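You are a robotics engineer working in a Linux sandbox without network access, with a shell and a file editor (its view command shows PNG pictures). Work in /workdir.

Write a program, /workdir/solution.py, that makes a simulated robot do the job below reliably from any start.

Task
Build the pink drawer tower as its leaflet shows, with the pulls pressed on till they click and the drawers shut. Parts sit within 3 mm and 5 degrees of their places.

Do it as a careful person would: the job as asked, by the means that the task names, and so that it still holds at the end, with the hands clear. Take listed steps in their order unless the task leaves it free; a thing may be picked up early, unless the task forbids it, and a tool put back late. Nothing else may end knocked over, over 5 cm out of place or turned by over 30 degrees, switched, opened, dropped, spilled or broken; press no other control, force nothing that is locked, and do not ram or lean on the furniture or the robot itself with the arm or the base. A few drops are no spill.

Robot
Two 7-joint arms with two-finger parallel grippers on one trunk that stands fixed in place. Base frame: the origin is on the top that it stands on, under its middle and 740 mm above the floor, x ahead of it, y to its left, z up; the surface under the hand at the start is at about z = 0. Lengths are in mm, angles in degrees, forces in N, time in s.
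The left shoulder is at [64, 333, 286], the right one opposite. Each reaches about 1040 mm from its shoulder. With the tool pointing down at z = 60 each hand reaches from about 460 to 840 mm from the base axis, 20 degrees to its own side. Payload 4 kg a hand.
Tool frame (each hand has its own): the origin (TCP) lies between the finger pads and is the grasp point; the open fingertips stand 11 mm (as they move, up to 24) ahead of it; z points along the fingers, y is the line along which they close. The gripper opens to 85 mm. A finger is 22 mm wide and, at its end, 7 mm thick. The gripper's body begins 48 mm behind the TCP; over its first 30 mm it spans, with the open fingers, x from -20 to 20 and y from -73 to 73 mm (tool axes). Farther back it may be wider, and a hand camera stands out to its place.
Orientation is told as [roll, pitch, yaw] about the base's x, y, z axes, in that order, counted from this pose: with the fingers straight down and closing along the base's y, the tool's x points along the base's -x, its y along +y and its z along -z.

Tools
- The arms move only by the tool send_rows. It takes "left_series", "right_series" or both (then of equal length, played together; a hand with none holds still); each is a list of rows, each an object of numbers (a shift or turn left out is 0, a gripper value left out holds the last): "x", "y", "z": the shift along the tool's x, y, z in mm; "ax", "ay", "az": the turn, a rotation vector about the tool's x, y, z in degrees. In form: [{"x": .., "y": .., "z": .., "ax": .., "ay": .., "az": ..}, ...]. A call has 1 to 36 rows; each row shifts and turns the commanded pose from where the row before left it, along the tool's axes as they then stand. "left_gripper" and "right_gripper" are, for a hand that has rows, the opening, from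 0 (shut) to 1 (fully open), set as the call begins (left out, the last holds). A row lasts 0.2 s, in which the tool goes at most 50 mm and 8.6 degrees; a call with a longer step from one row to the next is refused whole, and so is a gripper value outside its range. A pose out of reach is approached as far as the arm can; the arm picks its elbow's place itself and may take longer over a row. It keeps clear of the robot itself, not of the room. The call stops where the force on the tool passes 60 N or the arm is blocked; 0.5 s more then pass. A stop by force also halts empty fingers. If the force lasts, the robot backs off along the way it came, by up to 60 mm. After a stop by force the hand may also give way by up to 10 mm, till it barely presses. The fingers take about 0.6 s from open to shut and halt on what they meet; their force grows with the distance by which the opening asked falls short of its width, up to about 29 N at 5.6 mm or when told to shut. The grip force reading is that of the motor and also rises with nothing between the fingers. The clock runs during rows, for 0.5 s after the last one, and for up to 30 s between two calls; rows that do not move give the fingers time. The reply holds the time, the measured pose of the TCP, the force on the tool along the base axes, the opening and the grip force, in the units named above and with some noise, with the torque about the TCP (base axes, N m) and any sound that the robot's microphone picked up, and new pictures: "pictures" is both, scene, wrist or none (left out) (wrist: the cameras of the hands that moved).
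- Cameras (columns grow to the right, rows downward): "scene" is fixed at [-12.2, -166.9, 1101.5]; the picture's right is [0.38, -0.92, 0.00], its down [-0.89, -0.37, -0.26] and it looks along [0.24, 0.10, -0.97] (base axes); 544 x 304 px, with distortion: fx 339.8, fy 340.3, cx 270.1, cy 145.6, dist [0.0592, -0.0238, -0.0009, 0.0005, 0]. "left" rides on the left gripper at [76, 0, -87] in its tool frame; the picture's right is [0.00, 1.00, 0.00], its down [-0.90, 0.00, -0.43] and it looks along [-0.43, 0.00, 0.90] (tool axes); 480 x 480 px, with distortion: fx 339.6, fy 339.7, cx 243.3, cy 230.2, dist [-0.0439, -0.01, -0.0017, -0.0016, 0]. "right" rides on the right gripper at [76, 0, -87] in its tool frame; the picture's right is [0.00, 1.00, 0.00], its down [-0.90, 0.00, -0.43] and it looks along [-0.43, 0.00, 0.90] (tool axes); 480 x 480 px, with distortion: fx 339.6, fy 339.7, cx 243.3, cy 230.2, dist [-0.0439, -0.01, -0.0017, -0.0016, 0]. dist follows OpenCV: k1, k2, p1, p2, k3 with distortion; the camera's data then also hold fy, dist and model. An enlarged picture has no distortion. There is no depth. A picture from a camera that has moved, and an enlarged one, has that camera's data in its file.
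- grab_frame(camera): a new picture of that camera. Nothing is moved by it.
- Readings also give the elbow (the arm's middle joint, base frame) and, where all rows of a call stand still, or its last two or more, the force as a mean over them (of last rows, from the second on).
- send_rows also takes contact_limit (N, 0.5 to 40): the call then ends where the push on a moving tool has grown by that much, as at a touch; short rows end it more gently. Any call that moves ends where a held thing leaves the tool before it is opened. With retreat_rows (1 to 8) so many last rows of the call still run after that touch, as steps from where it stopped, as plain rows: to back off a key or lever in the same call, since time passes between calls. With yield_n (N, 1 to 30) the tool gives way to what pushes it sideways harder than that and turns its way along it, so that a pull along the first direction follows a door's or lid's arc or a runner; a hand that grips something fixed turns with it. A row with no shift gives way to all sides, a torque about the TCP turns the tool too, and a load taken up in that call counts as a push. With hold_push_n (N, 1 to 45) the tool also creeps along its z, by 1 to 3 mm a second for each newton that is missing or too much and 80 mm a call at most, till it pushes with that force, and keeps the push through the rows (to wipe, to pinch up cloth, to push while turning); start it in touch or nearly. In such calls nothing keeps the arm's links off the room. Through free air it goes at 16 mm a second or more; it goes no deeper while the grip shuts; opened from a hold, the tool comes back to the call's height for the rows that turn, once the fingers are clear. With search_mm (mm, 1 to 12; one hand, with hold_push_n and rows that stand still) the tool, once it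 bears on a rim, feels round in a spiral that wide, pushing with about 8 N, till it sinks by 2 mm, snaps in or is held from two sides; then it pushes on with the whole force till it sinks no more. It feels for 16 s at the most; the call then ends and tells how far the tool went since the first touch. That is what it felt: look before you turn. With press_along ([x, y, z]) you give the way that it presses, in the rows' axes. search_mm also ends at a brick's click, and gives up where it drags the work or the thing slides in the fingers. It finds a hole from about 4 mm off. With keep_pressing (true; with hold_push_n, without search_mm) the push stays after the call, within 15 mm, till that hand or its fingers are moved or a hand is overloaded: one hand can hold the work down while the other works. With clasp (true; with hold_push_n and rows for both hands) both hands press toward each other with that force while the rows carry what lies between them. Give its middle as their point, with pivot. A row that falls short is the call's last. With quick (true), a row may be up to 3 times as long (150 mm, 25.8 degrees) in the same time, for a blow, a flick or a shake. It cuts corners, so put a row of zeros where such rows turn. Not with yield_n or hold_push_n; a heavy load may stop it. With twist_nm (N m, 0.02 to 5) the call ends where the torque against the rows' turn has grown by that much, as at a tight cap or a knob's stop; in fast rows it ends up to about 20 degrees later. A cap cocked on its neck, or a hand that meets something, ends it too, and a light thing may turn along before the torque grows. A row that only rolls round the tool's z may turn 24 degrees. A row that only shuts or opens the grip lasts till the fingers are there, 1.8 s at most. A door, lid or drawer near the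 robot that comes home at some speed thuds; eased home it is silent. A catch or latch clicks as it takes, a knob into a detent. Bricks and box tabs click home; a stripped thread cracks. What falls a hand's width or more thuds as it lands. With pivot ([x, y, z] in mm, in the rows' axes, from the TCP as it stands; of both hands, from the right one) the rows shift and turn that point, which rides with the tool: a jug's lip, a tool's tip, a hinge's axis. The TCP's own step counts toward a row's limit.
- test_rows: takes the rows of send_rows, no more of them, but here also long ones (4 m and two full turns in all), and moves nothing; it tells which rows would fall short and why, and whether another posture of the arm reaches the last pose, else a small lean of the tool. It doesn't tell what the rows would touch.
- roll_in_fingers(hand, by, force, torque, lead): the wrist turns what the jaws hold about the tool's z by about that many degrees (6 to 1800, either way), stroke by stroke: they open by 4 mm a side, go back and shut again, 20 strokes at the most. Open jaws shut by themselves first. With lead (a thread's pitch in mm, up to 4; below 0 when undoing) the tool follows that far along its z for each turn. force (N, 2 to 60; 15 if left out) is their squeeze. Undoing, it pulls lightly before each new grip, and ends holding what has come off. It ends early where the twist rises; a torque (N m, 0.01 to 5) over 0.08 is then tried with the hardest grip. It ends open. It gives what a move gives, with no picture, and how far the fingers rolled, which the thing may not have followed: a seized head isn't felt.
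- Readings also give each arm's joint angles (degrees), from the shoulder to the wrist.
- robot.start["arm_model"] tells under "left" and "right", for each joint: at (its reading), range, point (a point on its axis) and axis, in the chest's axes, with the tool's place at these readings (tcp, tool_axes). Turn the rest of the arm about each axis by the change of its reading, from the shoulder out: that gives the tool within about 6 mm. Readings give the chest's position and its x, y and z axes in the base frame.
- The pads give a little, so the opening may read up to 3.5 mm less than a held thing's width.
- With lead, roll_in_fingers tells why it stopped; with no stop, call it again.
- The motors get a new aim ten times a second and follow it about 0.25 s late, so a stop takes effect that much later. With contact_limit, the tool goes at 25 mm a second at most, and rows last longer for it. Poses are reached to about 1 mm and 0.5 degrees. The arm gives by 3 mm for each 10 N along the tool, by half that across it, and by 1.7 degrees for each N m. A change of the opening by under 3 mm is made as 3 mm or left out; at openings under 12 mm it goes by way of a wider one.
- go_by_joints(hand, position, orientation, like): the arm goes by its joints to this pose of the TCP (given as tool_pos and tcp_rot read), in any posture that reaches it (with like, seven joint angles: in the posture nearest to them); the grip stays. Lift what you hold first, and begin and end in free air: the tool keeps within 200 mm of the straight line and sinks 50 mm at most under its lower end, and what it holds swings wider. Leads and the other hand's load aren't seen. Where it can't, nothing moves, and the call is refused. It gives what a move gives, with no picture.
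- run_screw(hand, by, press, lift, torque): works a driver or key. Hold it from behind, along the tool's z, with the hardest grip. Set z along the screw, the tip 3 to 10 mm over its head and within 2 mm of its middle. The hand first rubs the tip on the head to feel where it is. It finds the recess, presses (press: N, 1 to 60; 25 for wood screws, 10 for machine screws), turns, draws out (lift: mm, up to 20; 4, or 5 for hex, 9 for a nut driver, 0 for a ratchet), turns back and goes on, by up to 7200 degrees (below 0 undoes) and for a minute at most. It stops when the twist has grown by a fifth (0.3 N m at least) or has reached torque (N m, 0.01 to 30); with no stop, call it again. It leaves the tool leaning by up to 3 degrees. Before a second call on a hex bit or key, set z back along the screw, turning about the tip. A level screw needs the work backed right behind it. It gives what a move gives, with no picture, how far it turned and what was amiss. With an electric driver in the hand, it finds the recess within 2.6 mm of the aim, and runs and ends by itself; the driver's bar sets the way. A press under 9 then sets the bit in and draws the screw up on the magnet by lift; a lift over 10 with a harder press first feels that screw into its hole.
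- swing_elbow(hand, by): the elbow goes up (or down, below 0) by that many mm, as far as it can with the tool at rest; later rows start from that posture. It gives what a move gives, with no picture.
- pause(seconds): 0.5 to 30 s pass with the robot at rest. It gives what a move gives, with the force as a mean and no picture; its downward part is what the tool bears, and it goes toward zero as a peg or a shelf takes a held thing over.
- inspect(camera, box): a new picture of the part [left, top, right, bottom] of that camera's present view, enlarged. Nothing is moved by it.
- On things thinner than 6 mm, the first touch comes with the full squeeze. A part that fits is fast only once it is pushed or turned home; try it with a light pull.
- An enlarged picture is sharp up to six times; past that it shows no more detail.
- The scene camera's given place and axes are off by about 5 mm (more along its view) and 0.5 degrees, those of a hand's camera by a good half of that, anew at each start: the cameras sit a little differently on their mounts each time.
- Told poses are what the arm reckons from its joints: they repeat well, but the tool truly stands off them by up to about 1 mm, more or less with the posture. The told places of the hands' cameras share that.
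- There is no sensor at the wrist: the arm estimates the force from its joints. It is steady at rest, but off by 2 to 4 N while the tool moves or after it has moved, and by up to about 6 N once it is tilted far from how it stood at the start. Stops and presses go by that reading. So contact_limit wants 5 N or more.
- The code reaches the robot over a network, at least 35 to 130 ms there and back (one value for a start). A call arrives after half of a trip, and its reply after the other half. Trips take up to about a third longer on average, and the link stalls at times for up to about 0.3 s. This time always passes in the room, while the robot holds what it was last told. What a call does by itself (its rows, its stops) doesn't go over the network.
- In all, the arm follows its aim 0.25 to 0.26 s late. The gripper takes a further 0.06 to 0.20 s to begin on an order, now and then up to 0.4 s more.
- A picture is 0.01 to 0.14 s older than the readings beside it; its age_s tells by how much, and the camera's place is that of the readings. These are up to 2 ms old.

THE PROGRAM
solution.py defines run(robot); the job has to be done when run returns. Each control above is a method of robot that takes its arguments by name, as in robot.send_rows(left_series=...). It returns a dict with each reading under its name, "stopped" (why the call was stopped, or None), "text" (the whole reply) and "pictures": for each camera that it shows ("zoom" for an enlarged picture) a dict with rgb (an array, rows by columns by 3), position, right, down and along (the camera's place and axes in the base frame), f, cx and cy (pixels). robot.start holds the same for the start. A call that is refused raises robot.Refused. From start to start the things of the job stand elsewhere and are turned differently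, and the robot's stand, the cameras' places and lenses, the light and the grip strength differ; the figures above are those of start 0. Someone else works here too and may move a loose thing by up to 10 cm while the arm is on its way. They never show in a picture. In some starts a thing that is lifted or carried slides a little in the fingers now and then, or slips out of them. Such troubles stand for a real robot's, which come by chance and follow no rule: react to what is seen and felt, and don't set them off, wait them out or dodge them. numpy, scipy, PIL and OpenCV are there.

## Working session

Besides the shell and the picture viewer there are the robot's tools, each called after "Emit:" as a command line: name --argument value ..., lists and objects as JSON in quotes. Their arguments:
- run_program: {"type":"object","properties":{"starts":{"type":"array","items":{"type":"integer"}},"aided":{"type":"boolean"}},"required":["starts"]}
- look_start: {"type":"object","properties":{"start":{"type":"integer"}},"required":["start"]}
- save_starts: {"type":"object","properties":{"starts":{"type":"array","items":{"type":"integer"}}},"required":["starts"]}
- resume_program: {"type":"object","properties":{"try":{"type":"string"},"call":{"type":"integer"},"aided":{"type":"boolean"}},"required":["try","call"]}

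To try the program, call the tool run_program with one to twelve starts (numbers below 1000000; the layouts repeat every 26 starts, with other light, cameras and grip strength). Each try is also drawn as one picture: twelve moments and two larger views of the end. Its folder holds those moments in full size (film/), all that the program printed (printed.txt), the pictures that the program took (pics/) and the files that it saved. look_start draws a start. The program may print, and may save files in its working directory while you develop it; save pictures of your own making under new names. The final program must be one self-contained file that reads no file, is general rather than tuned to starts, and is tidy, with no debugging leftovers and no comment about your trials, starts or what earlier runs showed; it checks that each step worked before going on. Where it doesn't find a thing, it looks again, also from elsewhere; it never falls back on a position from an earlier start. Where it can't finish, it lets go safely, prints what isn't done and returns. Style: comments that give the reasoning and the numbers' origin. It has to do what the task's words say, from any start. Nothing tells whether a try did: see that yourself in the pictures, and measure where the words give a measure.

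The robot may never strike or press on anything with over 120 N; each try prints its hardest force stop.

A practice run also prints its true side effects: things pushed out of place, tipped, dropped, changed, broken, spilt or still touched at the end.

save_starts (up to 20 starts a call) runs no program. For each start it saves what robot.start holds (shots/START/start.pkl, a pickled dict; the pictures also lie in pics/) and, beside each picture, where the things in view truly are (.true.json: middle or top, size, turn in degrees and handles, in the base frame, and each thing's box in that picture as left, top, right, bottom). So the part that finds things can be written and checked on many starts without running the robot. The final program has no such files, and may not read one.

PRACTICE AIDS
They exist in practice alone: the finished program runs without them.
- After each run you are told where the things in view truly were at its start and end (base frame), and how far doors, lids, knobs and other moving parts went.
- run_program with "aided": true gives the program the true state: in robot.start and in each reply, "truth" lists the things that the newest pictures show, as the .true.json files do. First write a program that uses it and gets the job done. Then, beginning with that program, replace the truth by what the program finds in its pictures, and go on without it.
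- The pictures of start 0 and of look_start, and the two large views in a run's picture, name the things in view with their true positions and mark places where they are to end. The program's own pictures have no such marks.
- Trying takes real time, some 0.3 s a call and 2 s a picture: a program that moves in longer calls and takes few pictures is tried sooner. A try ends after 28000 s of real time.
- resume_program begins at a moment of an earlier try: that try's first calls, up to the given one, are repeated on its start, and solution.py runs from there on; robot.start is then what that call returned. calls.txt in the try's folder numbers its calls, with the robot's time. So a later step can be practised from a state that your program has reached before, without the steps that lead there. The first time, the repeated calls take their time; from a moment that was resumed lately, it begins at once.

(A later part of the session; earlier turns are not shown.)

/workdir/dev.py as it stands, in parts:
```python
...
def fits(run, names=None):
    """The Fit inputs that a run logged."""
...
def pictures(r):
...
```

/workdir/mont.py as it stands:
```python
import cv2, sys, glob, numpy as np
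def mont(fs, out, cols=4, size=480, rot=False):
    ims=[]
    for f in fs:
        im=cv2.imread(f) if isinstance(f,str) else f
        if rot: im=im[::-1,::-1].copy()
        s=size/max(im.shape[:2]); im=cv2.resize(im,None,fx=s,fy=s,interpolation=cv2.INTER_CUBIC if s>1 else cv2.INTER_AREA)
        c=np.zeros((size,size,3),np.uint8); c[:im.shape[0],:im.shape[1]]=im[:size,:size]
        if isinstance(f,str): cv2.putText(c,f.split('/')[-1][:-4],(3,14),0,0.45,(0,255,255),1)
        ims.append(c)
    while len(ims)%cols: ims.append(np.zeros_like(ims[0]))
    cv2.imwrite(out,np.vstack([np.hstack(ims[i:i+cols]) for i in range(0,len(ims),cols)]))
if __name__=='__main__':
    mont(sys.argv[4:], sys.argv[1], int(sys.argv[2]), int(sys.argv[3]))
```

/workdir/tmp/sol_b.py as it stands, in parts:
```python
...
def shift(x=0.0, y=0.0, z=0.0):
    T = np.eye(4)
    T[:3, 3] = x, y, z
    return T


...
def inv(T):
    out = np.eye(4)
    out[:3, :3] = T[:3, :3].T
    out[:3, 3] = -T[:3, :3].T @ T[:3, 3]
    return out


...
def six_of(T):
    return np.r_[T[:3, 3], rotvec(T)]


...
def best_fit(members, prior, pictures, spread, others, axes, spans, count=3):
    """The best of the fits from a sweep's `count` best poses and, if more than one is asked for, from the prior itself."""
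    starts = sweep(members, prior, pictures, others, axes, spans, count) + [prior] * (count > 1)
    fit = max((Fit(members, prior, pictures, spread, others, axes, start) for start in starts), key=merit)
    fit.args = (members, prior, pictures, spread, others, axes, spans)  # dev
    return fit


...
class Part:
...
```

```bash
cd /workdir; W=700 ./ov 040; tail -qn1 runs/040*/printed.txt | cut -c1-200
```

```text
== 040_start203 [1247  1441] NOTE done
12: drawer 1 is out by 0.17 tilt 0.0 shelf L w26.5 c0.35 se.65 !stopped in row 10 (left hand): the held thing left the tool; the comma! <the shelf slipped out of the fingers> NOTE stray 0.7 0.0 [410. 300. -1. 1. -1. 118.] se.62 an.62 NOTE any 557 557 [0. 0. 1. 0.16] 0.0 shelf R w26.5 c0.45 <the other arm has nowhere to go> shelf L w26.5 c0.74 se.64 ha.61 to.70 v-0 ha.58 ch.59 ok
== 040_start204 [1312  1504] NOTE done
1: wall R w12 c0.17 se.71 !stopped in row 7 (right hand): the held thing left the tool; the comma! <the wall slipped out of the fingers> NOTE stray 0.7 0.0 [203. 82. 7. 0. 1. -82.] se.68 an.68 NOTE any 209 209 [ 0. -0.01 1. 6.42] 0.0 wall L w12 c0.41 se.64 ha.44 SLID[1,3,0,1,-1,0] to.71 TM[2.6,1.4,0.2,0.2] v-0 ha.60 to.69 ch.66 CK[-1.6,-0.4,0.8,-0.2,2.7,0.2]
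18: drawer 2 is out by -0.11 tilt 0.0 top R w18.4 c0.0 se.75 !stopped in row 4 (right hand): the held thing left the tool; the comma! <the top slipped out of the fingers> NOTE stray 0.74 0.0 [469. -43. 1. -1. -1. -67.] se.65 an.65 NOTE any 534 534 [-0. -0.01 1. 0.57] 0.0 top L w18.4 c0.08 se.72 ha.70 to.66 v-0 ha.66 ch.73 ok
== 040_start205 [1174  1352] NOTE done
3: drawer L w2.8 c0.15 se.70 ha.57 to.69 TM[0.1,-1.6,0.2,0.1] v31 ha.55 SLID[0,0,-1,0,4,0] re.61 NOTE realign [-0.3 -0. -0. -0. 0. -0. ] 0.61 185 v-0 ha.58 to.65 ch.67 ok
12: drawer 1 is out by 0.51 tilt 0.0 shelf L w26.5 c0.33 se.65 !stopped in row 3 (left hand): the held thing left the tool; the comman! <the shelf slipped out of the fingers> NOTE stray 0.65 0.0 [477. 318. -0. 2. -2. 130.] se.58 an.58 NOTE any 490 489 [ 0.01 -0.01 1. 0.37] 0.0 shelf L w26.5 c0.73 se.65 ha.62 to.66 v0 ha.58 ch.62 ok
== 040_start206 [1778  2181] NOTE done
3: drawer L w2.8 c0.16 se.64 ha.50 to.66 v38 ha.55 <the drawer has turned in the fingers, or does not re> to.68 ch.62 ok to.57 ch.55 ok ha.53 to.65 v0 ha.49 to.62 ch.67 ok
4: pull R w22.0 c10.8 STOP se.51 ha.47 v0 se.38(f037) an.78 NOTE any 22 107 [0.01 0.48 0.88 7.03] 0.0 pull L w26.0 c1.8 se.56 ha.71 to.67 ho.58 "heard: snap" v0 ha.63 to.65 ho.64 ch.81 ok
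13: wall R w12 c0.17 se.62 !stopped in row 19 (right hand): the held thing left the tool; the comm! "heard: thud" <the wall slipped out of the fingers> NOTE stray 0.57 0.0 [373. 108. -1. -1. -1. -87.] se.61 an.61 NOTE any 191 191 [-0. 0. 1. 0.08] 0.0 wall L w6 c6.76 STOP se.61 ha.66 v1 se.60 wall R w12 c0.42 se.69 ha.60 to.58 TM[1.6,1.3,-0.2,-0.5] v1 ha.54 to.58 ch.57 ok
14: wall R w12 c0.02 se.62 !stopped in row 16 (right hand): the held thing left the tool; the comm! "heard: thud" <the wall slipped out of the fingers> NOTE stray 0.7 0.0 [290. 167. 5. 3. 87. -3.] se.58 an.58 NOTE any 257 257 [1. 0. 0.04 4.34] 0.0 wall L w34 c15.78 STOP se.77 ha.70 v-1 se.60 wall R w6 c10.89 STOP se.73 ha.68 v0 se.60 wall L w12 c0.51 se.67 ha.52 to.55 TM[-1.7,-1.7,0.3,0.4] v-0 ha.52 to.52 ch.51 ok
15: drawer L w2.8 c0.39 se.63 !stopped in row 1 (left hand): the held thing left the tool; the comman! <the drawer slipped out of the fingers> NOTE stray 0.59 0.0 [ 178. -325. -1. 2. 0. 165.] se.67 an.67 NOTE any 528 527 [-0.01 -0. 1. 0.41] 0.0 drawer L w2.8 c1.19 se.73 ha.60 to.57 v-1 ha.52 to.66 ch.68 ok
== 040_start214 [1226  1462] NOTE done
16: pull L w26.0 c12.27 STOP se.55 ha.14(f110) v3 se.73 pull R w26.0 c1.62 se.51 ha.74 to.64 ho.51 "heard: snap" v-1 ha.65 to.62 ho.67 ch.55 ok
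== 040_start228 [1519  1872] NOTE done
3: drawer L w2.8 c0.16 se.74 ha.59 SLID[-2,-2,4,0,0,0] to.69 TM[1.0,-1.6,0.6,0.1] v29 ha.54 SLID[-2,0,0,0,9,0] <the drawer has turned in the fingers, or does not re> to.72 ch.70 ok to.67 ch.69 ok ha.64 to.66 v13 ha.32(f027) SLID[1,0,14,0,2,1] to.54 ch.28(f029) CK[-1.9,-3.5,0.6,1.0,-0.8,0.4] to.56 TM[-0.1,1.5,0.2,-0.0] ch.40 ok to.62 ch.32(f033) ok se.33(f034) an.33(f035) NOTE any 94 94 [-0.03 -0. 1. 6.24] 0.0 <the drawer does not sit right> NOTE stray 0.49 0.0 [300. -46. 23. -1. -2. 98.] se.26(f036) an.57 NOTE any 16 443 [-0.47 -0. 0.88 26.78] 0.0 to.64 ch.68 CK[1.4,-0.7,0.2,-0.9,-2.2,0.3] drawer R w2.8 c2.18 se.61 ha.58 to.71 v17 ha.15(f043) re.47 NOTE realign [ 1.3 0.7 -0. -0. 0. 0. ] 0.47
```

```bash
cd /workdir && W=2500 ./sm 040_start228 3 3; W=1500 ./sm 040_start228 16 16; cat runs/040_start228/printed.txt | tail -3 | cut -c1-300; grep -c "snap" runs/040*/log.txt; cat ov
```

```text
3: drawer L w2.8 c0.16 se.74 ha.59 SLID[-2,-2,4,0,0,0] to.69 TM[1.0,-1.6,0.6,0.1] v29 ha.54 SLID[-2,0,0,0,9,0] <the drawer has turned in the fingers, or does not re> to.72 ch.70 ok to.67 ch.69 ok ha.64 to.66 v13 ha.32(f027) SLID[1,0,14,0,2,1] to.54 ch.28(f029) CK[-1.9,-3.5,0.6,1.0,-0.8,0.4] to.56 TM[-0.1,1.5,0.2,-0.0] ch.40 ok to.62 ch.32(f033) ok se.33(f034) an.33(f035) NOTE any 94 94 [-0.03 -0. 1. 6.24] 0.0 <the drawer does not sit right> NOTE stray 0.49 0.0 [300. -46. 23. -1. -2. 98.] se.26(f036) an.57 NOTE any 16 443 [-0.47 -0. 0.88 26.78] 0.0 to.64 ch.68 CK[1.4,-0.7,0.2,-0.9,-2.2,0.3] drawer R w2.8 c2.18 se.61 ha.58 to.71 v17 ha.15(f043) re.47 NOTE realign [ 1.3 0.7 -0. -0. 0. 0. ] 0.47 239 v17 ha.15(f045) re.43 NOTE realign [ 0.1 0.1 -0.1 -0. -0. 0. ] 0.43 296 <the drawer does not go in> to.47 ch.31(f048) CK[-3.3,-1.0,-1.1,-0.4,0.4,-0.1] to.56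 ch.30(f050) CK[-1.9,-0.0,0.2,0.1,-0.8,-0.1] to.54 ch.34(f052) CK[3.3,-1.7,-0.6,0.2,0.9,0.0] se.42 an.42 NOTE any 115 116 [ 0.02 -0. 1. 9.44] 0.0 <the wall does not sit right> to.71 ch.63 ok ha.72 SLID[0,0,5,0,27,0] v1 se.71 wall L w12 c0.08 se.36(f059) se.39(f060) an.42 NOTE any 86 98 [-0.05 0. 1. 8.69] 0.0 <a wall is not where it was> NOTE stray 0.58 0.1 [304. -88. 8. 11. 12. -82.] se.51 an.51 NOTE any 184 184 [ 0.25 -0.01 0.97 8.92] 0.0 to.64 ch.68 CK[2.2,-1.4,-0.2,-1.0,-3.6,0.6] wall L w12 c0.66 se.67 ha.54 to.71 TM[-4.9,0.2,0.4,0.0] v0 ha.65 to.67 ch.63 ok
3: drawer R w2.8 c0.1 se.76 ha.53 SLID[0,0,8,0,0,0] to.72 TM[-0.7,1.6,0.3,0.1] v-1 ha.64 to.74 ch.73 ok
16: pull L w26.0 c7.01 STOP se.55 ha.57 SLID[-3,-2,2,0,-5,0] v-0 se.76 pull R w26.0 c1.75 se.57 ha.68 to.73 ho.63 "heard: snap" v-1 ha.62 to.72 ho.73 ch.88 ok
runs/040_start203/log.txt:6
runs/040_start204/log.txt:7
runs/040_start205/log.txt:6
runs/040_start206/log.txt:6
runs/040_start214/log.txt:6
runs/040_start228/log.txt:6
#!/bin/bash
# ov batch : only the steps with something to tell
for d in /workdir/runs/$1*; do echo "== $(basename $d) $(tail -1 $d/log.txt | cut -c1-80)"; W=${W:-600} /workdir/sm $(basename $d) 1 | grep -E '<|NOTE [^d]|!|\.[012][0-9]\(f' ; done
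```

```bash
cd /workdir && cat src/66_track.py | sed -n 75,400p
```

```text
    def study(self, part, arms=None):
        """Two close looks from different sides, which tell how a part lies even if it leans on something or has fallen over.
        Returns whether it is there."""
        pictures, poses, arms = [], [], arms or self.rig.free_arms
        while len(poses) < 2:
            arm = self.pilot.view(arms, part.middle, 150 + part.shape.radius, unlike=poses, slant=18)
            if arm is None:
                break
            arms = [arm]
            poses.append(arm.pose)
            pictures.append(look_at(arm, around(part)))
        return bool(pictures) and self.make_out(part, pictures)

    def make_out(self, part, pictures):
        """Tells from close pictures how a part lies: as it did, or else in whatever way fits them clearly better."""
        if part.kind in ('pull', 'cup') and len(pictures) == 2:  # only small parts are enlarged so much that the views disagree
            pictures = [picture.halved() for picture in pictures]
            reconcile(pictures, part.shape.colour, part.middle, part.shape.radius + 12)
        fit = self.refit(part, pictures, loose=True)
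        if part.lost or fit.match < CLEAR:
            odd = fit_any(self.world, part, pictures, 15, [fit.pose])
            log_fit('any_' + part.kind, odd)  # dev
            log('    NOTE any', round(fit.merit), round(odd.merit), np.round(odd.pose[2], 2), round(odd.old, 2))  # dev
            fit = odd if part.lost or odd.merit > 1.2 * fit.merit and odd.match > fit.match else fit
        self.last = fit  # dev
        if fit.match > SURE:
            part.pose = right_way_up(fit.pose, pictures) if part.kind == 'divider' and fit.pose[2, 2] < 0.9 else fit.pose
            part.pose = settled(part, self.world.floor(part))
        return fit.match > SURE

    def examine(self, part, arm, tool):
        """A look at a part on the way to taking it."""
        self.lookout(arm, tool, [part], 70, part.middle)
        fit = self.refit(part, [look_at(arm, around(part))])
        if fit.match > (SURE + CLEAR) / 2:
            part.pose = fit.pose
        elif not self.study(part, [arm]):
            part.lost = True
            raise Setback(f'a {part.kind} is not where it was')

    def recount(self, pictures):
        """Checks the loose parts that the pictures should show, for whatever moved one part may have moved more.
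        Those that are missed are looked for in the same pictures, lying as such parts usually do."""
        world, missed = self.world, []
        for part in [p for p in world.loose if p.kind in KIT and len(best_views(pictures, p, 2)) == 2]:
            fit = fit_resting(part, best_views(pictures, part, 2), world.solids([part]))
            if fit.seen > 2 * part.shape.radius and fit.match < 0.3:
                log('    NOTE recount', part.kind, round(fit.match, 2))  # dev
                part.lost = True
                missed.append(part)
        for found in search({p.kind for p in missed}, pictures, [p for p in world.known() if p.kind in KIT]):
            alike = [p for p in missed if p.lost and p.kind == found.kind]
            part = min(alike, key=lambda p: norm(p.middle - found.middle), default=None)
            if part and found.match > 0.5:
                log('  refound', part.kind, np.round(six_of(part.pose)), '->', np.round(six_of(found.pose)))  # dev
                part.pose, part.lost = found.pose, False
        self.scout.add_holders(pictures)

    def refind(self, part):
        """Looks for a part that isn't where it was: near by first, then all over the table. Returns whether it was found."""
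        world, pictures, centre = self.world, [], np.r_[part.middle[:2], 0]
        last, refuted = Part(part.kind, shift(*centre[:2]) @ as_it_lies(part)), []
        nodes = sorted(self.scout.nodes, key=lambda n: norm(n - centre))
        for spots in ([centre, centre], nodes[:4], nodes[4:12], nodes[12:]):
            poses = []
            for spot in filter(world.relief.near_table, spots):
                arm = self.pilot.view(self.rig.free_arms, spot, 380, unlike=poses[-1:], slant=10)
                if arm:
                    poses.append(arm.pose)
                    pictures.append(arm.snap())
            if not poses:
                continue
            self.recount(pictures)
            leads = search([part.kind], pictures, [p for p in world.known() if p.kind in KIT], rests=ALL_RESTS)
            views = best_views(pictures[-len(poses):], last, 2)
            if views:  # it may lean on something, or lie on the tower
                fit = fit_any(world, last, views, 100, [lead.pose for lead in leads])
                log('    NOTE stray', round(fit.match, 2), round(fit.old, 2), np.round(six_of(fit.pose)))  # dev
                leads = [Part(part.kind, fit.pose)] * int(fit.match > 0.33) + leads
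            for lead in leads:
                if not any(map(lead.overlaps, refuted)):
                    part.pose = lead.pose
                    if self.study(part):
                        part.lost = False
                        self.scout.add_holders(pictures)
                        return True
                    refuted.append(lead)
            refuted = refuted[1:]  # the likeliest lead gets another chance
        part.pose = last.pose
        return False

    def in_hand(self, arm):
        """The held part's pose in the hand as a picture shows it, or None if it can't be made out."""
        part, prior = arm.held, arm.pose @ arm.grasp
        picture = look_at(arm, apply(prior, corners(part.shape.bounds + [[-10], [10]])))
        picture.blinds = arm.blinds(arm.pose, load=False)
        fit = fit_held(part, prior, arm.pose @ shift(z=tip_ahead(arm.width) - 8), picture, self.world.solids())
        log_fit('hand_' + part.kind, fit)  # dev
        log('    slid', np.round(six_of(shift(z=8 - tip_ahead(arm.width)) @ inv(arm.pose) @ fit.pose @ inv(prior) @ arm.pose @ shift(z=tip_ahead(arm.width) - 8)), 2))  # dev
        return inv(arm.pose) @ fit.pose if fit.match > 0.28 else None

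    def frame(self):
        """The tower's uppermost pink parts. All have a little play, so those lower down tell less about the next seat."""
        return [p for p in self.world.tower if p.shape.colour == 'pink'][-3:]

    def locate(self, pictures):
        """Measures where the tower stands now; it is light and slides at any touch."""
        base, frame = self.world.tower[0], self.frame()
        level = flat(*base.pose[:2, 3], 0, yaw_of(base.pose))
        fit = best_fit(members_of(frame, base.pose), level, pictures, (8, 8, 1, 0.25, 0.25, 8), self.world.solids(frame),
                       level @ shift(z=frame[-1].middle[2]), {0: (9, 1.5), 1: (9, 1.5), 5: (6, 1)})
        log_fit('tower', fit)  # dev
        log('    tower moved', np.round(six_of(inv(base.pose @ shift(z=frame[-1].middle[2])) @ fit.pose @ shift(z=frame[-1].middle[2])), 2))  # dev
        if fit.seen < 80:
            return
        base.lost = fit.match < 0.33
        if base.lost:
            raise Setback('the tower is not where it was')
        self.world.move(base, fit.pose)

    def refind_tower(self):
        """Looks for the tower up to 12 cm and 45 degrees from where it stood."""
        world, base, frame = self.world, self.world.tower[0], self.frame()
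        spot = frame[-1].middle
        arm = self.pilot.view(self.rig.free_arms, spot, 330)
        if arm is None:
            raise Setback('the tower is out of sight')
        members, pictures = members_of(frame, base.pose), [arm.snap()]
        loose = [p for p in world.loose if p.shape.colour == 'pink']
        fits = [best_fit(members, base.pose @ turn(Z, yaw), pictures, (150, 150, 1, 0.25, 0.25, 30), (), shift(*spot),
                         {0: (120, 4), 1: (120, 4), 5: (5, 5)}, 3) for yaw in range(-45, 46, 15)]
        fit = max((f for f in fits if not any(map(Part('base', f.pose).overlaps, loose))), key=merit, default=None)
        if fit is None or fit.match < SURE:
            raise Setback('the tower is nowhere to be seen')
        log_fit('tower', fit)  # dev
        log('    NOTE tower refound', np.round(six_of(inv(base.pose) @ fit.pose), 1))  # dev
        world.move(base, fit.pose)
        base.lost = False

    def measure_drawer(self, drawer, pictures):
        """A drawer may be drawn out, and has a millimetre of play to either side. Returns whether it was seen."""
        riders, goal = self.world.built_in(drawer), drawer.seat.goal
        members, others = members_of(riders, drawer.pose), self.world.solids(riders)
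        priors = [(goal @ shift(y=drawer.seat.miss(drawer.pose)[1]), 10)]
        # Pressing on its pull tips an uncovered drawer, whose back may then come down on the stop: 9 mm in 108 are 4.8 degrees.
        if drawer.middle[2] > self.frame()[-1].bottom:
            priors.append((goal @ shift(y=-54) @ turn(X, 4.8) @ shift(y=56), 4))
        fits = [best_fit(members, prior, pictures, (0.5, 5, 0.2, 0.1, 0.1, 0.4), others, prior, {1: (reach, 1)})
                for prior, reach in priors]
        fit = fits[-1] if fits[-1].merit > fits[0].merit + 15 else fits[0]
        log_fit('host', fit)  # dev
        log('    drawer at' if fit is fits[0] else '    NOTE riding', np.round(drawer.seat.miss(fit.pose), 2), [round(f.merit) for f in fits])  # dev
        if fit.match > 0.25:
            self.world.move(drawer, fit.pose)
        return fit.match > 0.25

    def sight(self, arm, seat):
        """Measures the held part and its seat from one place, so that the arm's and the camera's errors cancel."""
        host, spot = seat.host, seat.goal[:3, 3] + seat.entry * Z
        self.lookout(arm, seat.goal @ inv(arm.grasp), [host] if host.kind == 'drawer' else self.frame(), seat.entry + 25, spot)
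        grasp = self.in_hand(arm)
        if grasp is None:
            raise Setback(f'the {arm.held.kind} does not lie in the fingers as it should')
        arm.grasp = grasp
        pictures = [look_at(arm, np.vstack([around(p) for p in self.frame()]))]
        self.locate(pictures)
        if host.kind == 'drawer':
            near = seat.goal[:3, 3] + corners(np.array([[-25, -25, 0], [25, 25, 20]]))
            self.measure_drawer(host, pictures + [look_at(arm, near)])

    def realign(self, arm, seat):
        """Measures the seat again from where the held part has landed beside it; so near, all errors are the same for both."""
        host = seat.host
        group = self.world.built_in(host) if host.kind == 'drawer' else self.frame()
        fit = best_fit(members_of(group, host.pose), host.pose, [arm.snap()], (2, 2, 0.5, 0.1, 0.1, 0.5),
                       self.world.solids(group), seat.goal @ shift(z=seat.entry), {0: (3, 1), 1: (3, 1)})
        log_fit('realign', fit)  # dev
        log('    NOTE realign', np.round(seat.miss(fit.pose @ seat.place), 1), round(fit.match, 2), round(fit.seen))  # dev
        if fit.match > SURE and fit.seen > 60:
            self.world.move(host, fit.pose)

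    def belied(self, part, picture, pose):
        """Whether the colours tell that edges fitted at `pose` belong to the storey below, which has much the same outline.
        A missing pull leaves the white lug bare, and in the place of a missing wall's pegs the table shows."""
        def colour_at(colour, points):
            uv, shown = picture.shows(points)
            return sample(picture.colour(colour), uv[shown & ~hidden(points, picture.pose[:3, 3], self.world.solids([part]))])

        lug = apply(part.seat.goal, [(x, -3.5, 0.5) for x in range(-7, 8)])
        if part.kind == 'pull':
            return colour_at('white', lug).sum() > colour_at('teal', lug).sum()
        return part.kind == 'wall' and np.any(colour_at('pink', apply(pose, [(0, -PEG_Y, 48), (0, PEG_Y, 48)])) < 0.5)

    def sits(self, arm, part, seat):
        """Whether a picture shows the part in its seat. A plate hides the walls that it would be measured against,
        but its pegs leave it no play: if it lies level and low enough, it tells where the tower is."""
        plate, wide = part.kind in ('shelf', 'top'), [arm.snap()]
        if not plate:
            self.locate(wide)
        if seat.host.kind == 'drawer':
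            self.measure_drawer(seat.host, wide)
        close = [look_at(arm, around(part))] if part.shape.radius < 20 else wide
        reach = 8 if plate else 3
        along = 0.3 if part.kind == 'divider' else reach  # a divider's ends are hidden, and the drawer's sides leave it no play
        fit = best_fit(part.members, seat.goal, close, (along, reach, 2, 2, 2, 3), self.world.solids([part]), seat.goal,
                       {0: (along, 1), 1: (reach, 1)}, 2)
        miss = seat.miss(fit.pose)
        log_fit('check_' + part.kind, fit)  # dev
        log('    CHECK', part.kind, np.round(miss, 2))  # dev
        if fit.match < SURE or norm(miss[:3] * [3 / reach, 3 / reach, 1]) > 2.8 or norm(miss[3:]) > 4:
            return False
        if self.belied(part, close[0], fit.pose):
            return False
        shifted = seat.goal @ flat(*miss[:2], 0, miss[5])
        if plate:
            self.world.move(seat.host, shifted @ inv(seat.place))
        part.pose = shifted if part.kind == 'drawer' else seat.goal
        return True

    def check(self, arm, part, seat):
        """Looks whether a part sits in its seat; a doubt gets more looks from other sides."""
        world, poses = self.world, []
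        part.pose, part.seat = seat.goal, seat
        with contextlib.suppress(NoWay):
            self.lookout(arm, arm.aim, [part] + [seat.host] * (seat.host.kind == 'drawer'), 25, part.middle)
        while arm:
            with contextlib.suppress(Setback):
                if self.sits(arm, part, seat):
                    return
            poses.append(arm.pose)
            arm = len(poses) < 3 and self.pilot.view(self.rig.free_arms, part.middle, 220, unlike=poses)
        part.seat, world.tower = None, [p for p in world.tower if p is not part]
        part.lost = not self.study(part)
        raise Setback(f'the {part.kind} does not sit right')

    def audit(self, arm):
        """Nothing holds the uppermost walls down, so a knock may have taken one off."""
        for wall in [p for p in self.frame() if p.kind == 'wall' and self.world.floor(p) < p.top - 12]:
            self.check(arm, wall, wall.seat)

    def face(self, drawer):
        """Measures a drawer from the front, for the parts above hide it."""
        poses = []
        while len(poses) < 3:
            arm = self.pilot.view(self.rig.arms, apply(drawer.pose, [0, -60, 20]), 220, poses, 35, drawer.pose[:3, 1])
            if arm is None:
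                break
            poses.append(arm.pose)
            picture = arm.snap()
            self.locate([picture])
            if self.measure_drawer(drawer, [picture]):
                break
```

```bash
cd /workdir && W=190 ./lg -c 040_start228 3 3 | sed -n 12,62p; ls runs/040_start228/f02[3-9]* runs/040_start228/f03[0-6]*
```

```text
[ 391 418] . send_ l 2 [354.0, -182.8, 71.2] [0.0, 0.2, -95.6] lag [ 0.6 -1. 0.2] F [1.3, 0.3, -0.6] w 13.4 q [64, 51, 7, 72, -6, 58, -140] 
[ 391 418] . send_ l 2 [353.7, -181.6, 71.2] [0.0, 0.2, -95.6] lag [ 0.5 -0.2 0.3] F [1.3, -0.2, -0.5] w 14.1 q [64, 51, 7, 72, -6, 58, -140] 
[ 392 419] . send_ l 2 [353.9, -182.7, 71.3] [0.0, 0.2, -95.6] lag [ 0.8 -0.8 0.5] F [1.3, -0.1, -0.4] w 14.1 q [64, 51, 7, 72, -6, 58, -140] 
[ 392 421] . send_ l 2 {'contact_limit': 8.0} [352.9, -182.4, 38.4] [0.0, 0.2, -95.6] lag [-0.2 -0.6 -0. ] F [0.7, 0.7, -0.6] w 14.1 q [64, 54, 7, 73, -7, 54, -140] 
[ 393 422] . send_ l 2 [354.0, -182.5, 38.9] [0.0, 0.2, -95.6] lag [ 0.3 -0.8 0.2] F [0.4, 0.7, -0.3] w 14.1 q [64, 54, 7, 73, -7, 54, -140] 
[ 393 424] . send_ l 4 {'left_gripper': 0.0} [354.0, -182.6, 38.9] [0.0, 0.2, -96.1] lag [ 0.3 -0.9 0.2] F [0.2, 0.6, -0.3] w 2.9 q [64, 54, 7, 73, -7, 54, -139] 
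[ 395 426] . send_ l 4 [354.2, -182.5, 55.5] [0.1, 0.1, -96.1] lag [ 0.5 -0.8 0.8] F [0.2, -0.4, -1.6] w 2.9 q [64, 52, 7, 73, -7, 56, -139] 
[ 395 426] . send_ l 1 [354.2, -182.5, 68.0] [0.1, 0.2, -96.1] lag [ 0.5 -0.8 0.3] F [1.6, 0.5, -1.4] w 2.9 q [64, 51, 7, 72, -7, 57, -140] 
[ 396 426] lookout [75. 45. 99.] 0.6
[ 399 432] . send_ l 22 [330.8, -38.3, 144.9] [0.0, 0.1, 127.6] lag [-0.3 -0.8 0.4] F [-1.1, 0.4, -0.6] w 2.9 q [34, 34, -30, 98, 20, 54, -19] 
[ 400 434] . go_by l 0 [330.8, -37.3, 145.1] [-0.2, -0.2, 127.3] lag [-0.3 0.2 0.6] F [0.5, -1.0, -0.8] w 2.9 q [53, 30, 0, 98, 0, 52, -1] 
[ 401 436] . send_ l 7 [322.4, -7.3, 145.6] [0.1, 0.2, 97.3] lag [ 0.3 -0.2 -0.2] F [1.2, 0.1, -1.6] w 2.9 q [46, 27, -9, 104, 5, 49, 26] 
[ 404 436] fit f018 hand_drawer match 0.59 seen 308 doubt [0.32 0.18 0.92 0.47 0.33 0.23]
[ 404 436] slid [-2.3 -1.96 4.43 -0.4 -0.46 0.43]
[ 406 436] fit f019 tower match 0.69 seen 709 doubt [0.06 0.11 0.23 0.18 0.18 0.08]
[ 406 436] tower moved [ 0.97 -1.55 0.58 -0.04 0.15 0.15]
[ 407 440] . send_ l 4 [252.6, -52.1, 128.5] [0.0, 0.6, 97.9] lag [-0. 0.1 -0.8] F [0.6, -1.1, -2.6] w 2.9 q [56, 29, -9, 106, 6, 46, 13] 
[ 409 442] . send_ l 7 {'contact_limit': 8.0} [252.9, -52.5, 88.5] [-0.4, 0.6, 97.9] lag [ 0.3 -0.3 -0.3] F [0.7, 0.1, -0.4] w 2.9 q [57, 33, -8, 108, 8, 39, 12] 
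[ 409 443] . send_ l 1 [252.8, -52.4, 88.2] [-0.4, 0.6, 97.9] lag [ 0.2 -0.2 -0.6] F [0.6, -0.2, -0.5] w 2.9 q [57, 33, -8, 108, 8, 39, 12] 
[ 409 444] . send_ l 2 [252.9, -52.4, 88.2] [-0.4, 0.6, 97.9] lag [ 0.4 -0.3 -1.1] F [0.4, 0.1, -0.6] w 2.9 q [57, 33, -8, 108, 8, 39, 12] 
[ 410 445] . send_ l 2 [252.8, -52.1, 89.1] [-0.4, 0.6, 97.9] lag [ 0.5 -0.2 -0.7] F [0.2, 0.1, -0.9] w 2.9 q [57, 33, -8, 108, 8, 39, 12] 
[ 411 447] . send_ l 15 {'contact_limit': 8.0} [252.8, -52.2, 80.9] [-0.4, 0.6, 97.9] lag [ 0.5 -0.3 36.1] F [0.4, 0.6, -0.8] w 2.9 q [57, 34, -8, 108, 8, 38, 12] {'stopped in row 6 (left ha
[ 411 447] lowered [ 0.06 -0.18 29.06 0.02 0.09 0.18]
[ 414 447] fit f020 hand_drawer match 0.54 seen 292 doubt [0.46 0.22 0.84 0.46 0.34 0.27]
[ 414 447] slid [-1.5 0.15 -0.41 0.04 8.64 0.14]
[ 414 447] SETBACK the drawer has turned in the fingers, or does not rest where it should
[ 415 450] . send_ l 7 [253.1, -52.6, 135.3] [-0.4, 0.7, 97.9] lag [ 0.3 -0.4 0.7] F [0.4, 0.1, -1.1] w 2.9 q [56, 28, -10, 105, 6, 47, 13] 
[ 416 450] lookout [74. 46. 25.] 0.95
[ 417 452] . send_ l 4 [327.4, -6.6, 160.5] [-0.3, 0.7, 97.9] lag [ 0.4 -0.3 0.9] F [-0.3, -0.6, -0.2] w 2.9 q [44, 26, -10, 103, 6, 51, 26] 
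[ 419 452] fit f021 tower match 0.72 seen 677 doubt [0.09 0.16 0.34 0.21 0.21 0.13]
[ 419 452] tower moved [-0.32 -0.18 -0.06 0.02 -0.03 0.05]
[ 419 452] fit f022 check_wall match 0.70 seen 267 doubt [0.82 0.76 1.02 1.4 1.37 0.17]
[ 419 452] CHECK wall [-0.01 0.06 0.9 -0.08 0.07 -0.01]
[ 420 452] lookout [-15. 104. 25.] 1.03
[ 421 455] . send_ l 5 [313.7, 97.7, 185.4] [-0.4, 0.7, 97.9] lag [ 1.4 -0.1 0.8] F [1.6, -0.2, -0.3] w 2.9 q [34, 14, -10, 116, 3, 50, 37] 
[ 422 455] fit f023 tower match 0.67 seen 288 doubt [0.13 0.27 0.71 0.23 0.21 0.2 ]
[ 422 455] tower moved [-0.09 0.02 -0.03 0.07 -0.11 0.29]
[ 422 455] fit f024 check_wall match 0.69 seen 307 doubt [0.19 0.81 1.16 1.43 0.37 0.21]
[ 422 455] CHECK wall [ 0.35 -0.18 0.29 0.14 -0.58 -0.1 ]
[ 423 455] lookout [75. 39. 99.] 0.6
[ 424 458] . send_ l 5 [323.5, -18.7, 149.7] [-0.2, -8.2, 97.8] lag [ 1. -0.3 -0.3] F [-0.1, 1.2, -1.2] w 2.9 q [49, 32, -10, 94, 10, 62, 19] 
[ 427 458] fit f025 hand_drawer match 0.64 seen 273 doubt [0.34 0.23 0.84 0.49 0.32 0.25]
[ 427 458] slid [ 0.32 -0.09 -0.36 -0.14 0.24 -0.06]
[ 430 458] fit f026 tower match 0.66 seen 756 doubt [0.07 0.11 0.23 0.18 0.14 0.09]
[ 430 458] tower moved [ 0.24 -0.09 0.26 -0.06 0.23 -0.3 ]
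[ 431 462] . send_ l 4 [253.6, -55.9, 128.6] [-0.6, -8.3, 97.4] lag [ 0.1 -0. 0.1] F [0.6, -0.1, -0.7] w 2.9 q [59, 34, -9, 96, 9, 58, 10] 
[ 432 465] . send_ l 7 {'contact_limit': 8.0} [253.9, -55.3, 88.7] [-0.6, -8.2, 97.4] lag [0.4 0.6 0.8] F [1.0, 0.4, -0.3] w 2.9 q [60, 38, -9, 99, 10, 52, 9] 
[ 432 466] . send_ l 1 [254.0, -55.4, 89.1] [-0.6, -8.2, 97.4] lag [0.5 0.5 1.2] F [1.0, 0.5, -0.5] w 2.9 q [60, 38, -9, 99, 10, 52, 9] 
[ 433 466] . send_ l 2 [253.9, -55.4, 87.6] [-0.5, -8.2, 97.9] lag [0.9 0.9 0.6] F [0.6, 0.4, -0.7] w 2.9 q [60, 38, -9, 99, 10, 52, 9] 
[ 433 467] . send_ l 2 [252.6, -56.1, 87.8] [-0.5, -8.7, 97.9] lag [-0.1 0.6 0.6] F [0.4, 0.4, -0.8] w 2.9 q [60, 38, -8, 98, 10, 53, 8] 
[ 434 468] . send_ l 2 [253.7, -55.7, 88.5] [-0.4, -8.1, 97.9] lag [0.4 0.8 1.2] F [0.1, 0.5, -0.5] w 2.9 q [60, 38, -9, 98, 10, 52, 9] 
runs/040_start228/f023_tower0.jpg
runs/040_start228/f024_check_wall0.jpg
runs/040_start228/f025_hand_drawer0.jpg
runs/040_start228/f026_tower0.jpg
runs/040_start228/f027_hand_drawer0.jpg
runs/040_start228/f028_tower0.jpg
runs/040_start228/f029_check_drawer0.jpg
runs/040_start228/f030_tower0.jpg
runs/040_start228/f031_check_drawer0.jpg
runs/040_start228/f032_tower0.jpg
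runs/040_start228/f033_check_drawer0.jpg
runs/040_start228/f034_see_drawer0.jpg
runs/040_start228/f034_see_drawer1.jpg
runs/040_start228/f035_any_drawer0.jpg
runs/040_start228/f035_any_drawer1.jpg
runs/040_start228/f036_see_drawer0.jpg
runs/040_start228/f036_see_drawer1.jpg
```

```bash
cd /workdir && W=190 ./lg -c 040_start228 3 3 | sed -n 63,72p; R=runs/040_start228; python3 mont.py tmp/m.png 3 460 $R/f019_tower0.jpg $R/f020_hand_drawer0.jpg $R/f026_tower0.jpg $R/f027_hand_drawer0.jpg $R/f028_tower0.jpg $R/f034_see_drawer0.jpg
```

```text
[ 435 469] . send_ l 2 [253.8, -56.0, 87.7] [-0.4, -8.2, 97.9] lag [0.7 0.7 0.9] F [0.3, 0.8, -0.2] w 2.9 q [60, 38, -9, 98, 10, 52, 9] 
[ 437 472] . send_ l 15 {'contact_limit': 8.0} [253.9, -56.5, 63.8] [-0.4, -8.0, 97.9] lag [ 0.8 0.2 22. ] F [0.5, 0.9, 1.6] w 2.9 q [60, 40, -8, 100, 11, 49, 8] {'stopped in row 11 (left ha
[ 437 472] lowered [-0.9 -0.3 12.77 0.09 0.28 0.01]
[ 439 472] fit f027 hand_drawer match 0.32 seen 180 doubt [0.92 0.25 1.75 0.77 0.85 0.42]
[ 439 472] slid [ 0.91 0.06 13.81 0.34 1.5 0.62]
[ 441 474] . send_ l 1 [253.9, -56.1, 63.8] [-0.4, -8.1, 97.9] lag [-0. 0.4 -0.7] F [0.6, 0.8, 0.4] w 2.9 q [60, 40, -8, 100, 11, 49, 8] 
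[ 442 476] . send_ l 4 {'contact_limit': 8.0} [246.8, -56.9, 64.1] [-0.6, -8.1, 98.0] lag [-0.2 0.5 -0.4] F [2.5, 0.1, -0.4] w 2.9 q [61, 40, -8, 100, 11, 48, 7] 
[ 443 477] . send_ l 4 {'left_gripper': 0.16} [246.7, -56.8, 63.8] [-0.6, -8.1, 98.0] lag [-0.3 0.6 -0.7] F [1.4, 0.0, -0.6] w 14.1 q [61, 40, -8, 100, 11, 48, 7] 
[ 443 478] . send_ l 2 [246.5, -57.1, 89.6] [-0.6, -8.0, 97.9] lag [-0.3 0.4 0.1] F [1.4, -0.1, -0.1] w 14.1 q [60, 37, -9, 99, 10, 52, 8] 
[ 444 478] lookout [35. 38. 25.] 0.49
```

View /workdir/tmp/m.png

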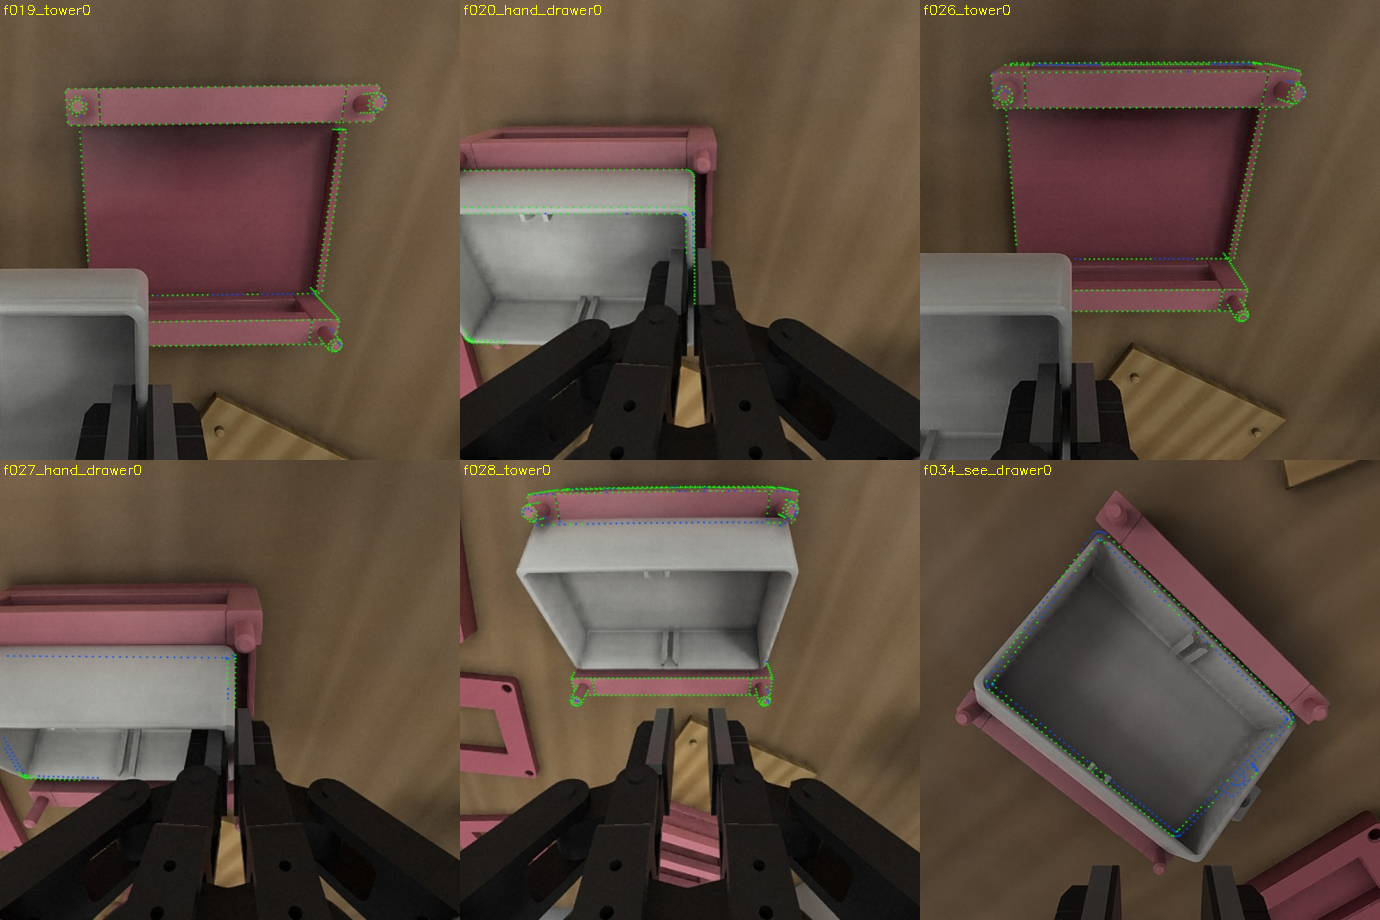

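```bash
cd /workdir && for d in runs/03[2-9]_* runs/040_*; do W=3000 ./sm $(basename $d) 1 | grep -E "^(3|9|15): drawer" | grep -E " v[1-9][0-9]" | sed -E "s/ (se|to|ch|an|ho)\.[0-9]+(\(f[0-9]+\))?//g; s/ (TM|CK)\[[^]]*\]//g; s/the drawer has turned[^>]*/TURN/g; s/NOTE realign/RA/g; s/ c[0-9.]+ / /; s/^/$(basename $d | sed 's/_start/:/') /" | cut -c1-260; done
```

```text
032:156 3: drawer L w2.8 ha.53 SLID[-3,-1,0,0,0,0] v32 ha.56 re.66 RA [ 0.6 -0.7 0.1 -0. -0. -0. ] 0.66 287 v-0 ha.59 ok
032:156 15: drawer L w2.8 ha.64 v33 ha.56 re.55 RA [-0.8 0.4 -0.1 -0. -0. 0. ] 0.55 276 v-0 ha.62 ok
032:163 9: drawer R w2.8 ha.64 v33 ha.52 re.60 RA [-0.1 -0.3 -0.1 -0. -0. -0.2] 0.6 290 v0 ha.51 ok
032:164 9: drawer R w2.8 ha.63 v33 ha.58 re.52 RA [-0.7 0.1 0. 0. 0. -0.1] 0.52 188 v-0 ha.61 ok
033:168 3: drawer L w2.8 ha.57 v33 ha.54 re.64 RA [ 0.5 -0.2 -0.2 -0. -0. -0. ] 0.64 288 v0 ha.55 ok
033:175 3: drawer L w2.8 ha.51 v32 ha.59 re.54 RA [-0. 0.2 -0.1 -0. 0. 0.1] 0.54 201 v-1 ha.55 ok
036:179 3: drawer L w2.8 ha.57 v33 ha.59 re.58 RA [-0.7 0.1 -0. 0. 0. -0.1] 0.58 192 v0 ha.63 ok
036:183 3: drawer L w2.8 ha.56 v33 ha.49 re.58 RA [ 0.5 -1.1 0. 0. -0. 0.1] 0.58 271 v-0 ha.56 ok
037:183 9: drawer R w2.8 ha.55 v31 ha.46 re.38(f069) RA [-1.6 -0.9 -0.1 -0. -0. -0.1] 0.38 234 v-1 ha.47 ok
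037:186 3: drawer L w2.8 ha.64 v33 ha.56 re.58 RA [-0.3 1.2 0. 0. 0. -0. ] 0.58 269 v34 ha.56 re.45 RA [ 0.7 0.4 0. 0. 0. -0.5] 0.45 264 <the drawer does not go in> ok ok ha.59 v1 ha.65 ok
037:188 3: drawer R w2.8 ha.43 v34 ha.47 re.56 RA [ 1. 0.5 -0.1 0. 0. 0. ] 0.56 257 v0 ha.54 ok
037:190 9: drawer R w2.8 ha.52 v34 ha.53 re.45 RA [-0.5 -1.3 0.1 -0. 0. -0.1] 0.45 255 v33 ha.49 re.55 RA [ 0. -0.2 0. 0. 0. -0.1] 0.55 173 <the drawer does not go in> ok ok ha.50 v34 ha.52 re.47 RA [-0.5 -1.5 -0. -0. 0. -0.1] 0.47 257 v33 ha.55 re.56 RA [ 0.2
038:191 3: drawer L w2.8 ha.48 v32 ha.47 re.58 RA [ 0.5 0.4 -0. 0. -0. 0.2] 0.58 261 v0 ha.51 ok
038:193 9: drawer R w2.8 ha.54 v33 ha.54 re.60 RA [-0. -0.4 -0.1 0. 0. 0.1] 0.6 253 v-0 ha.61 ok
038:195 3: drawer L w2.8 !stopped in row 4 (left hand): the held thing left the tool; the comman! <the drawer slipped out of the fingers> NOTE stray 0.65 0.0 [ 138. -85. -2. -1. 0. -104.] NOTE any 481 481 [0.01 0. 1. 0.38] 0.0 ok drawer L w2.8 c0.44 ha.62 v32 
039:200 15: drawer L w2.8 ha.49 v33 ha.51 re.58 RA [ 0.5 -0.4 0. 0. -0. -0.1] 0.58 271 v0 ha.52 ok
039:201 3: drawer L w2.8 ha.52 v34 ha.52 re.61 RA [-0.6 -0.3 0. 0. 0. 0. ] 0.61 199 v0 ha.52 ok
039:202 3: drawer L w2.8 ha.55 v33 ha.54 re.53 RA [-0.5 -0.2 -0.1 0. -0.1 0.1] 0.53 248 v33 ha.53 re.61 RA [ 0.3 0. -0.1 0. 0. -0.2] 0.61 265 <the drawer does not go in> ok ok ha.56 v33 ha.53 re.62 RA [-0.1 -0.4 -0. 0. -0. -0. ] 0.62 258 v1 ha.56 ok
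040:205 3: drawer L w2.8 ha.57 v31 ha.55 SLID[0,0,-1,0,4,0] re.61 RA [-0.3 -0. -0. -0. 0. -0. ] 0.61 185 v-0 ha.58 ok
040:206 3: drawer L w2.8 ha.50 v38 ha.55 <TURN> ok ok ha.53 v0 ha.49 ok
040:228 3: drawer L w2.8 ha.59 SLID[-2,-2,4,0,0,0] v29 ha.54 SLID[-2,0,0,0,9,0] <TURN> ok ok ha.64 v13 ha.32(f027) SLID[1,0,14,0,2,1] ok ok NOTE any 94 94 [-0.03 -0. 1. 6.24] 0.0 <the drawer does not sit right> NOTE stray 0.49 0.0 [300. -46. 23. -1. -2. 98.] N
```

```bash
cd /workdir && grep -n "def fit_held" -A22 src/*.py | cut -d- -f3- | cut -c1-170; grep -n "def best_fit" -A25 src/*.py | cut -d- -f3- | cut -c1-170
```

```text
src/66_track.py:9:def fit_held(part, prior, pads, picture, others):
    """Fits a part between the `pads`, which leave it free only to slide and to turn about their line."""
    def trial(by, spread, spans, count):
        slide = shift(*pads[:3, :3] @ by)
        return best_fit(part.members, slide @ prior, [picture], spread, others, slide @ pads, spans, count)

    # The camera's place may be off by 3 mm against the fingers, and a pull is so short that it can sit askew.
    askew = 3 if part.kind == 'pull' else 1
    fit = trial([0, 0, 0], (1.3, 1.5, 1.5, askew, 4, askew), {0: (1, 1), 1: (3, 0.75), 2: (1, 1)}, 3)
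    y = np.clip(apply(inv(pads) @ fit.pose @ inv(prior), pads[:3, 3])[1], -3, 3)
    # Things behind the part have edges too, so the less likely a slide and the less is seen, the better it has to fit.
    # Most slides go straight down.
    for gain, by, spread, spans in (
            (0.45, [0, y, 7], (1.2, 0.6, 8, askew, 3, askew), {0: (3, 1), 2: (12, 1), 4: (4, 2)}),
            (0.9, [0, y, 0], (4, 0.6, 4, askew, 6, askew), {0: (8, 1), 2: (8, 1), 4: (12, 2)}),
            (1.5, [0, y, 0], (9, 0.6, 9, askew, 15, askew), {0: (24, 1.5), 2: (18, 1.5), 4: (28, 3)})):
        if gain < 1 or fit.match < SURE:
            slid = trial(by, spread, spans, 4)
            if slid.match - fit.match + (fit.oddness - slid.oddness) / 40 > gain / np.sqrt(max(slid.seen, 20)):
                fit = slid
    return fit


src/30_vision.py:358:def best_fit(members, prior, pictures, spread, others, axes, spans, count=3):
    """The best of the fits from a sweep's `count` best poses and, if more than one is asked for, from the prior itself."""
    starts = sweep(members, prior, pictures, others, axes, spans, count) + [prior] * (count > 1)
    fit = max((Fit(members, prior, pictures, spread, others, axes, start) for start in starts), key=merit)
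    fit.args = (members, prior, pictures, spread, others, axes, spans)  # dev
    return fit


def fit_mount(fits):
    """The camera's true place on its mount, and the pose of a plate on the table, from fits of that plate to one picture each,
    with the hand turned different ways. The mount is off by about 4 mm and 0.3 degrees."""
    mount, pose = fits[0].pairs[0][0].picture.mount, fits[0].pose
    stiffness = np.diag(1 / np.square([4, 4, 4, 0.3, 0.3, 0.3, 50, 50, 0.3, 0.1, 0.1, 20]))
    for _ in range(4):
        H, g = stiffness.copy(), -stiffness @ np.r_[six_of(mount), six_of(inv(flat(*pose[:2, 3], 0, yaw_of(pose))) @ pose)]
        for o, targets, w in (pair for fit in fits for pair in fit.pairs):
            o.picture.mount = mount
            J = np.c_[-o.gradient(pose, o.picture.pose), o.gradient(pose, pose)]
            miss = dot(targets - o.picture.project(apply(pose, o.points)), o.normal)
            H, g = H + J.T @ (J * w[:, None]), g + J.T @ (w * miss)
        step = np.linalg.solve(H, g)
        mount, pose = mount @ nudge(step[:6]), pose @ nudge(step[6:])
    return mount, pose
```

```bash
cd /workdir && grep -n "^SURE\|^CLEAR" src/*.py; cat > t55.py <<'EOF'
from dev import *
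import time
S.log = S.log_fit = lambda *a: None
run = '040_start228'
rs = {r.n: r for r in fits(run, 'hand')}
good = rs[25]
for n in (27, 43, 45):
    r = rs[n]; pic = pictures(r)[0]
    # undo the slide of the prior
    print(n, r.spans, np.round(S.six_of(r.pose), 1))
    part = S.Part('drawer', r.prior)
    slide = S.shift(*r.axes[:3, :3] @ [0, 0, -7]) if r.spans.get(2) == (12, 1) else np.eye(4)
    prior, pads = slide @ r.prior, slide @ r.axes
    for spans in ({0: (24, 1.5), 2: (18, 1.5), 4: (28, 3)}, {0: (12, 1.5), 2: (12, 1.5), 4: (45, 3)}):
        t = time.time()
        f = S.best_fit(part.members, prior, [pic], (9, 0.6, 9, 1, 15, 1), r.others, pads, spans, 4)
        print('  ', round(f.match, 2), round(f.seen), round(f.oddness, 1), np.round(S.six_of(S.inv(pads) @ f.pose @ S.inv(prior) @ pads), 1), round(time.time() - t, 1))
EOF
python3 t55.py
```

```text
src/66_track.py:6:SURE, CLEAR = 0.4, 0.58
27 {0: (3, 1), 2: (12, 1), 4: (4, 2)} [307.5 -44.4   8.3  -1.8   1.3  97.1]
   0.42 234 4.7 [-11.9   0.    4.7   0.2  24.5   0.1] 0.5
   0.38 225 5.1 [-6.6 -0.  -4.7 -0.1 31.   0.1] 0.3
43 {0: (1, 1), 1: (3, 0.75), 2: (1, 1)} [304.4 -45.1  25.9  -0.6   0.1  97.5]
   0.34 141 5.0 [-11.4  -0.1   7.2  -0.   23.4   0.5] 0.4
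   0.34 141 5.0 [-11.4  -0.1   7.2  -0.   23.4   0.5] 0.3
45 {0: (1, 1), 1: (3, 0.75), 2: (1, 1)} [303.9 -43.5  26.    0.1   0.1  97.5]
   0.37 153 4.9 [  0.8   0.2 -12.8  -0.2  24.3   0.4] 0.4
   0.37 153 4.9 [  0.8   0.2 -12.8  -0.2  24.3   0.4] 0.3
```

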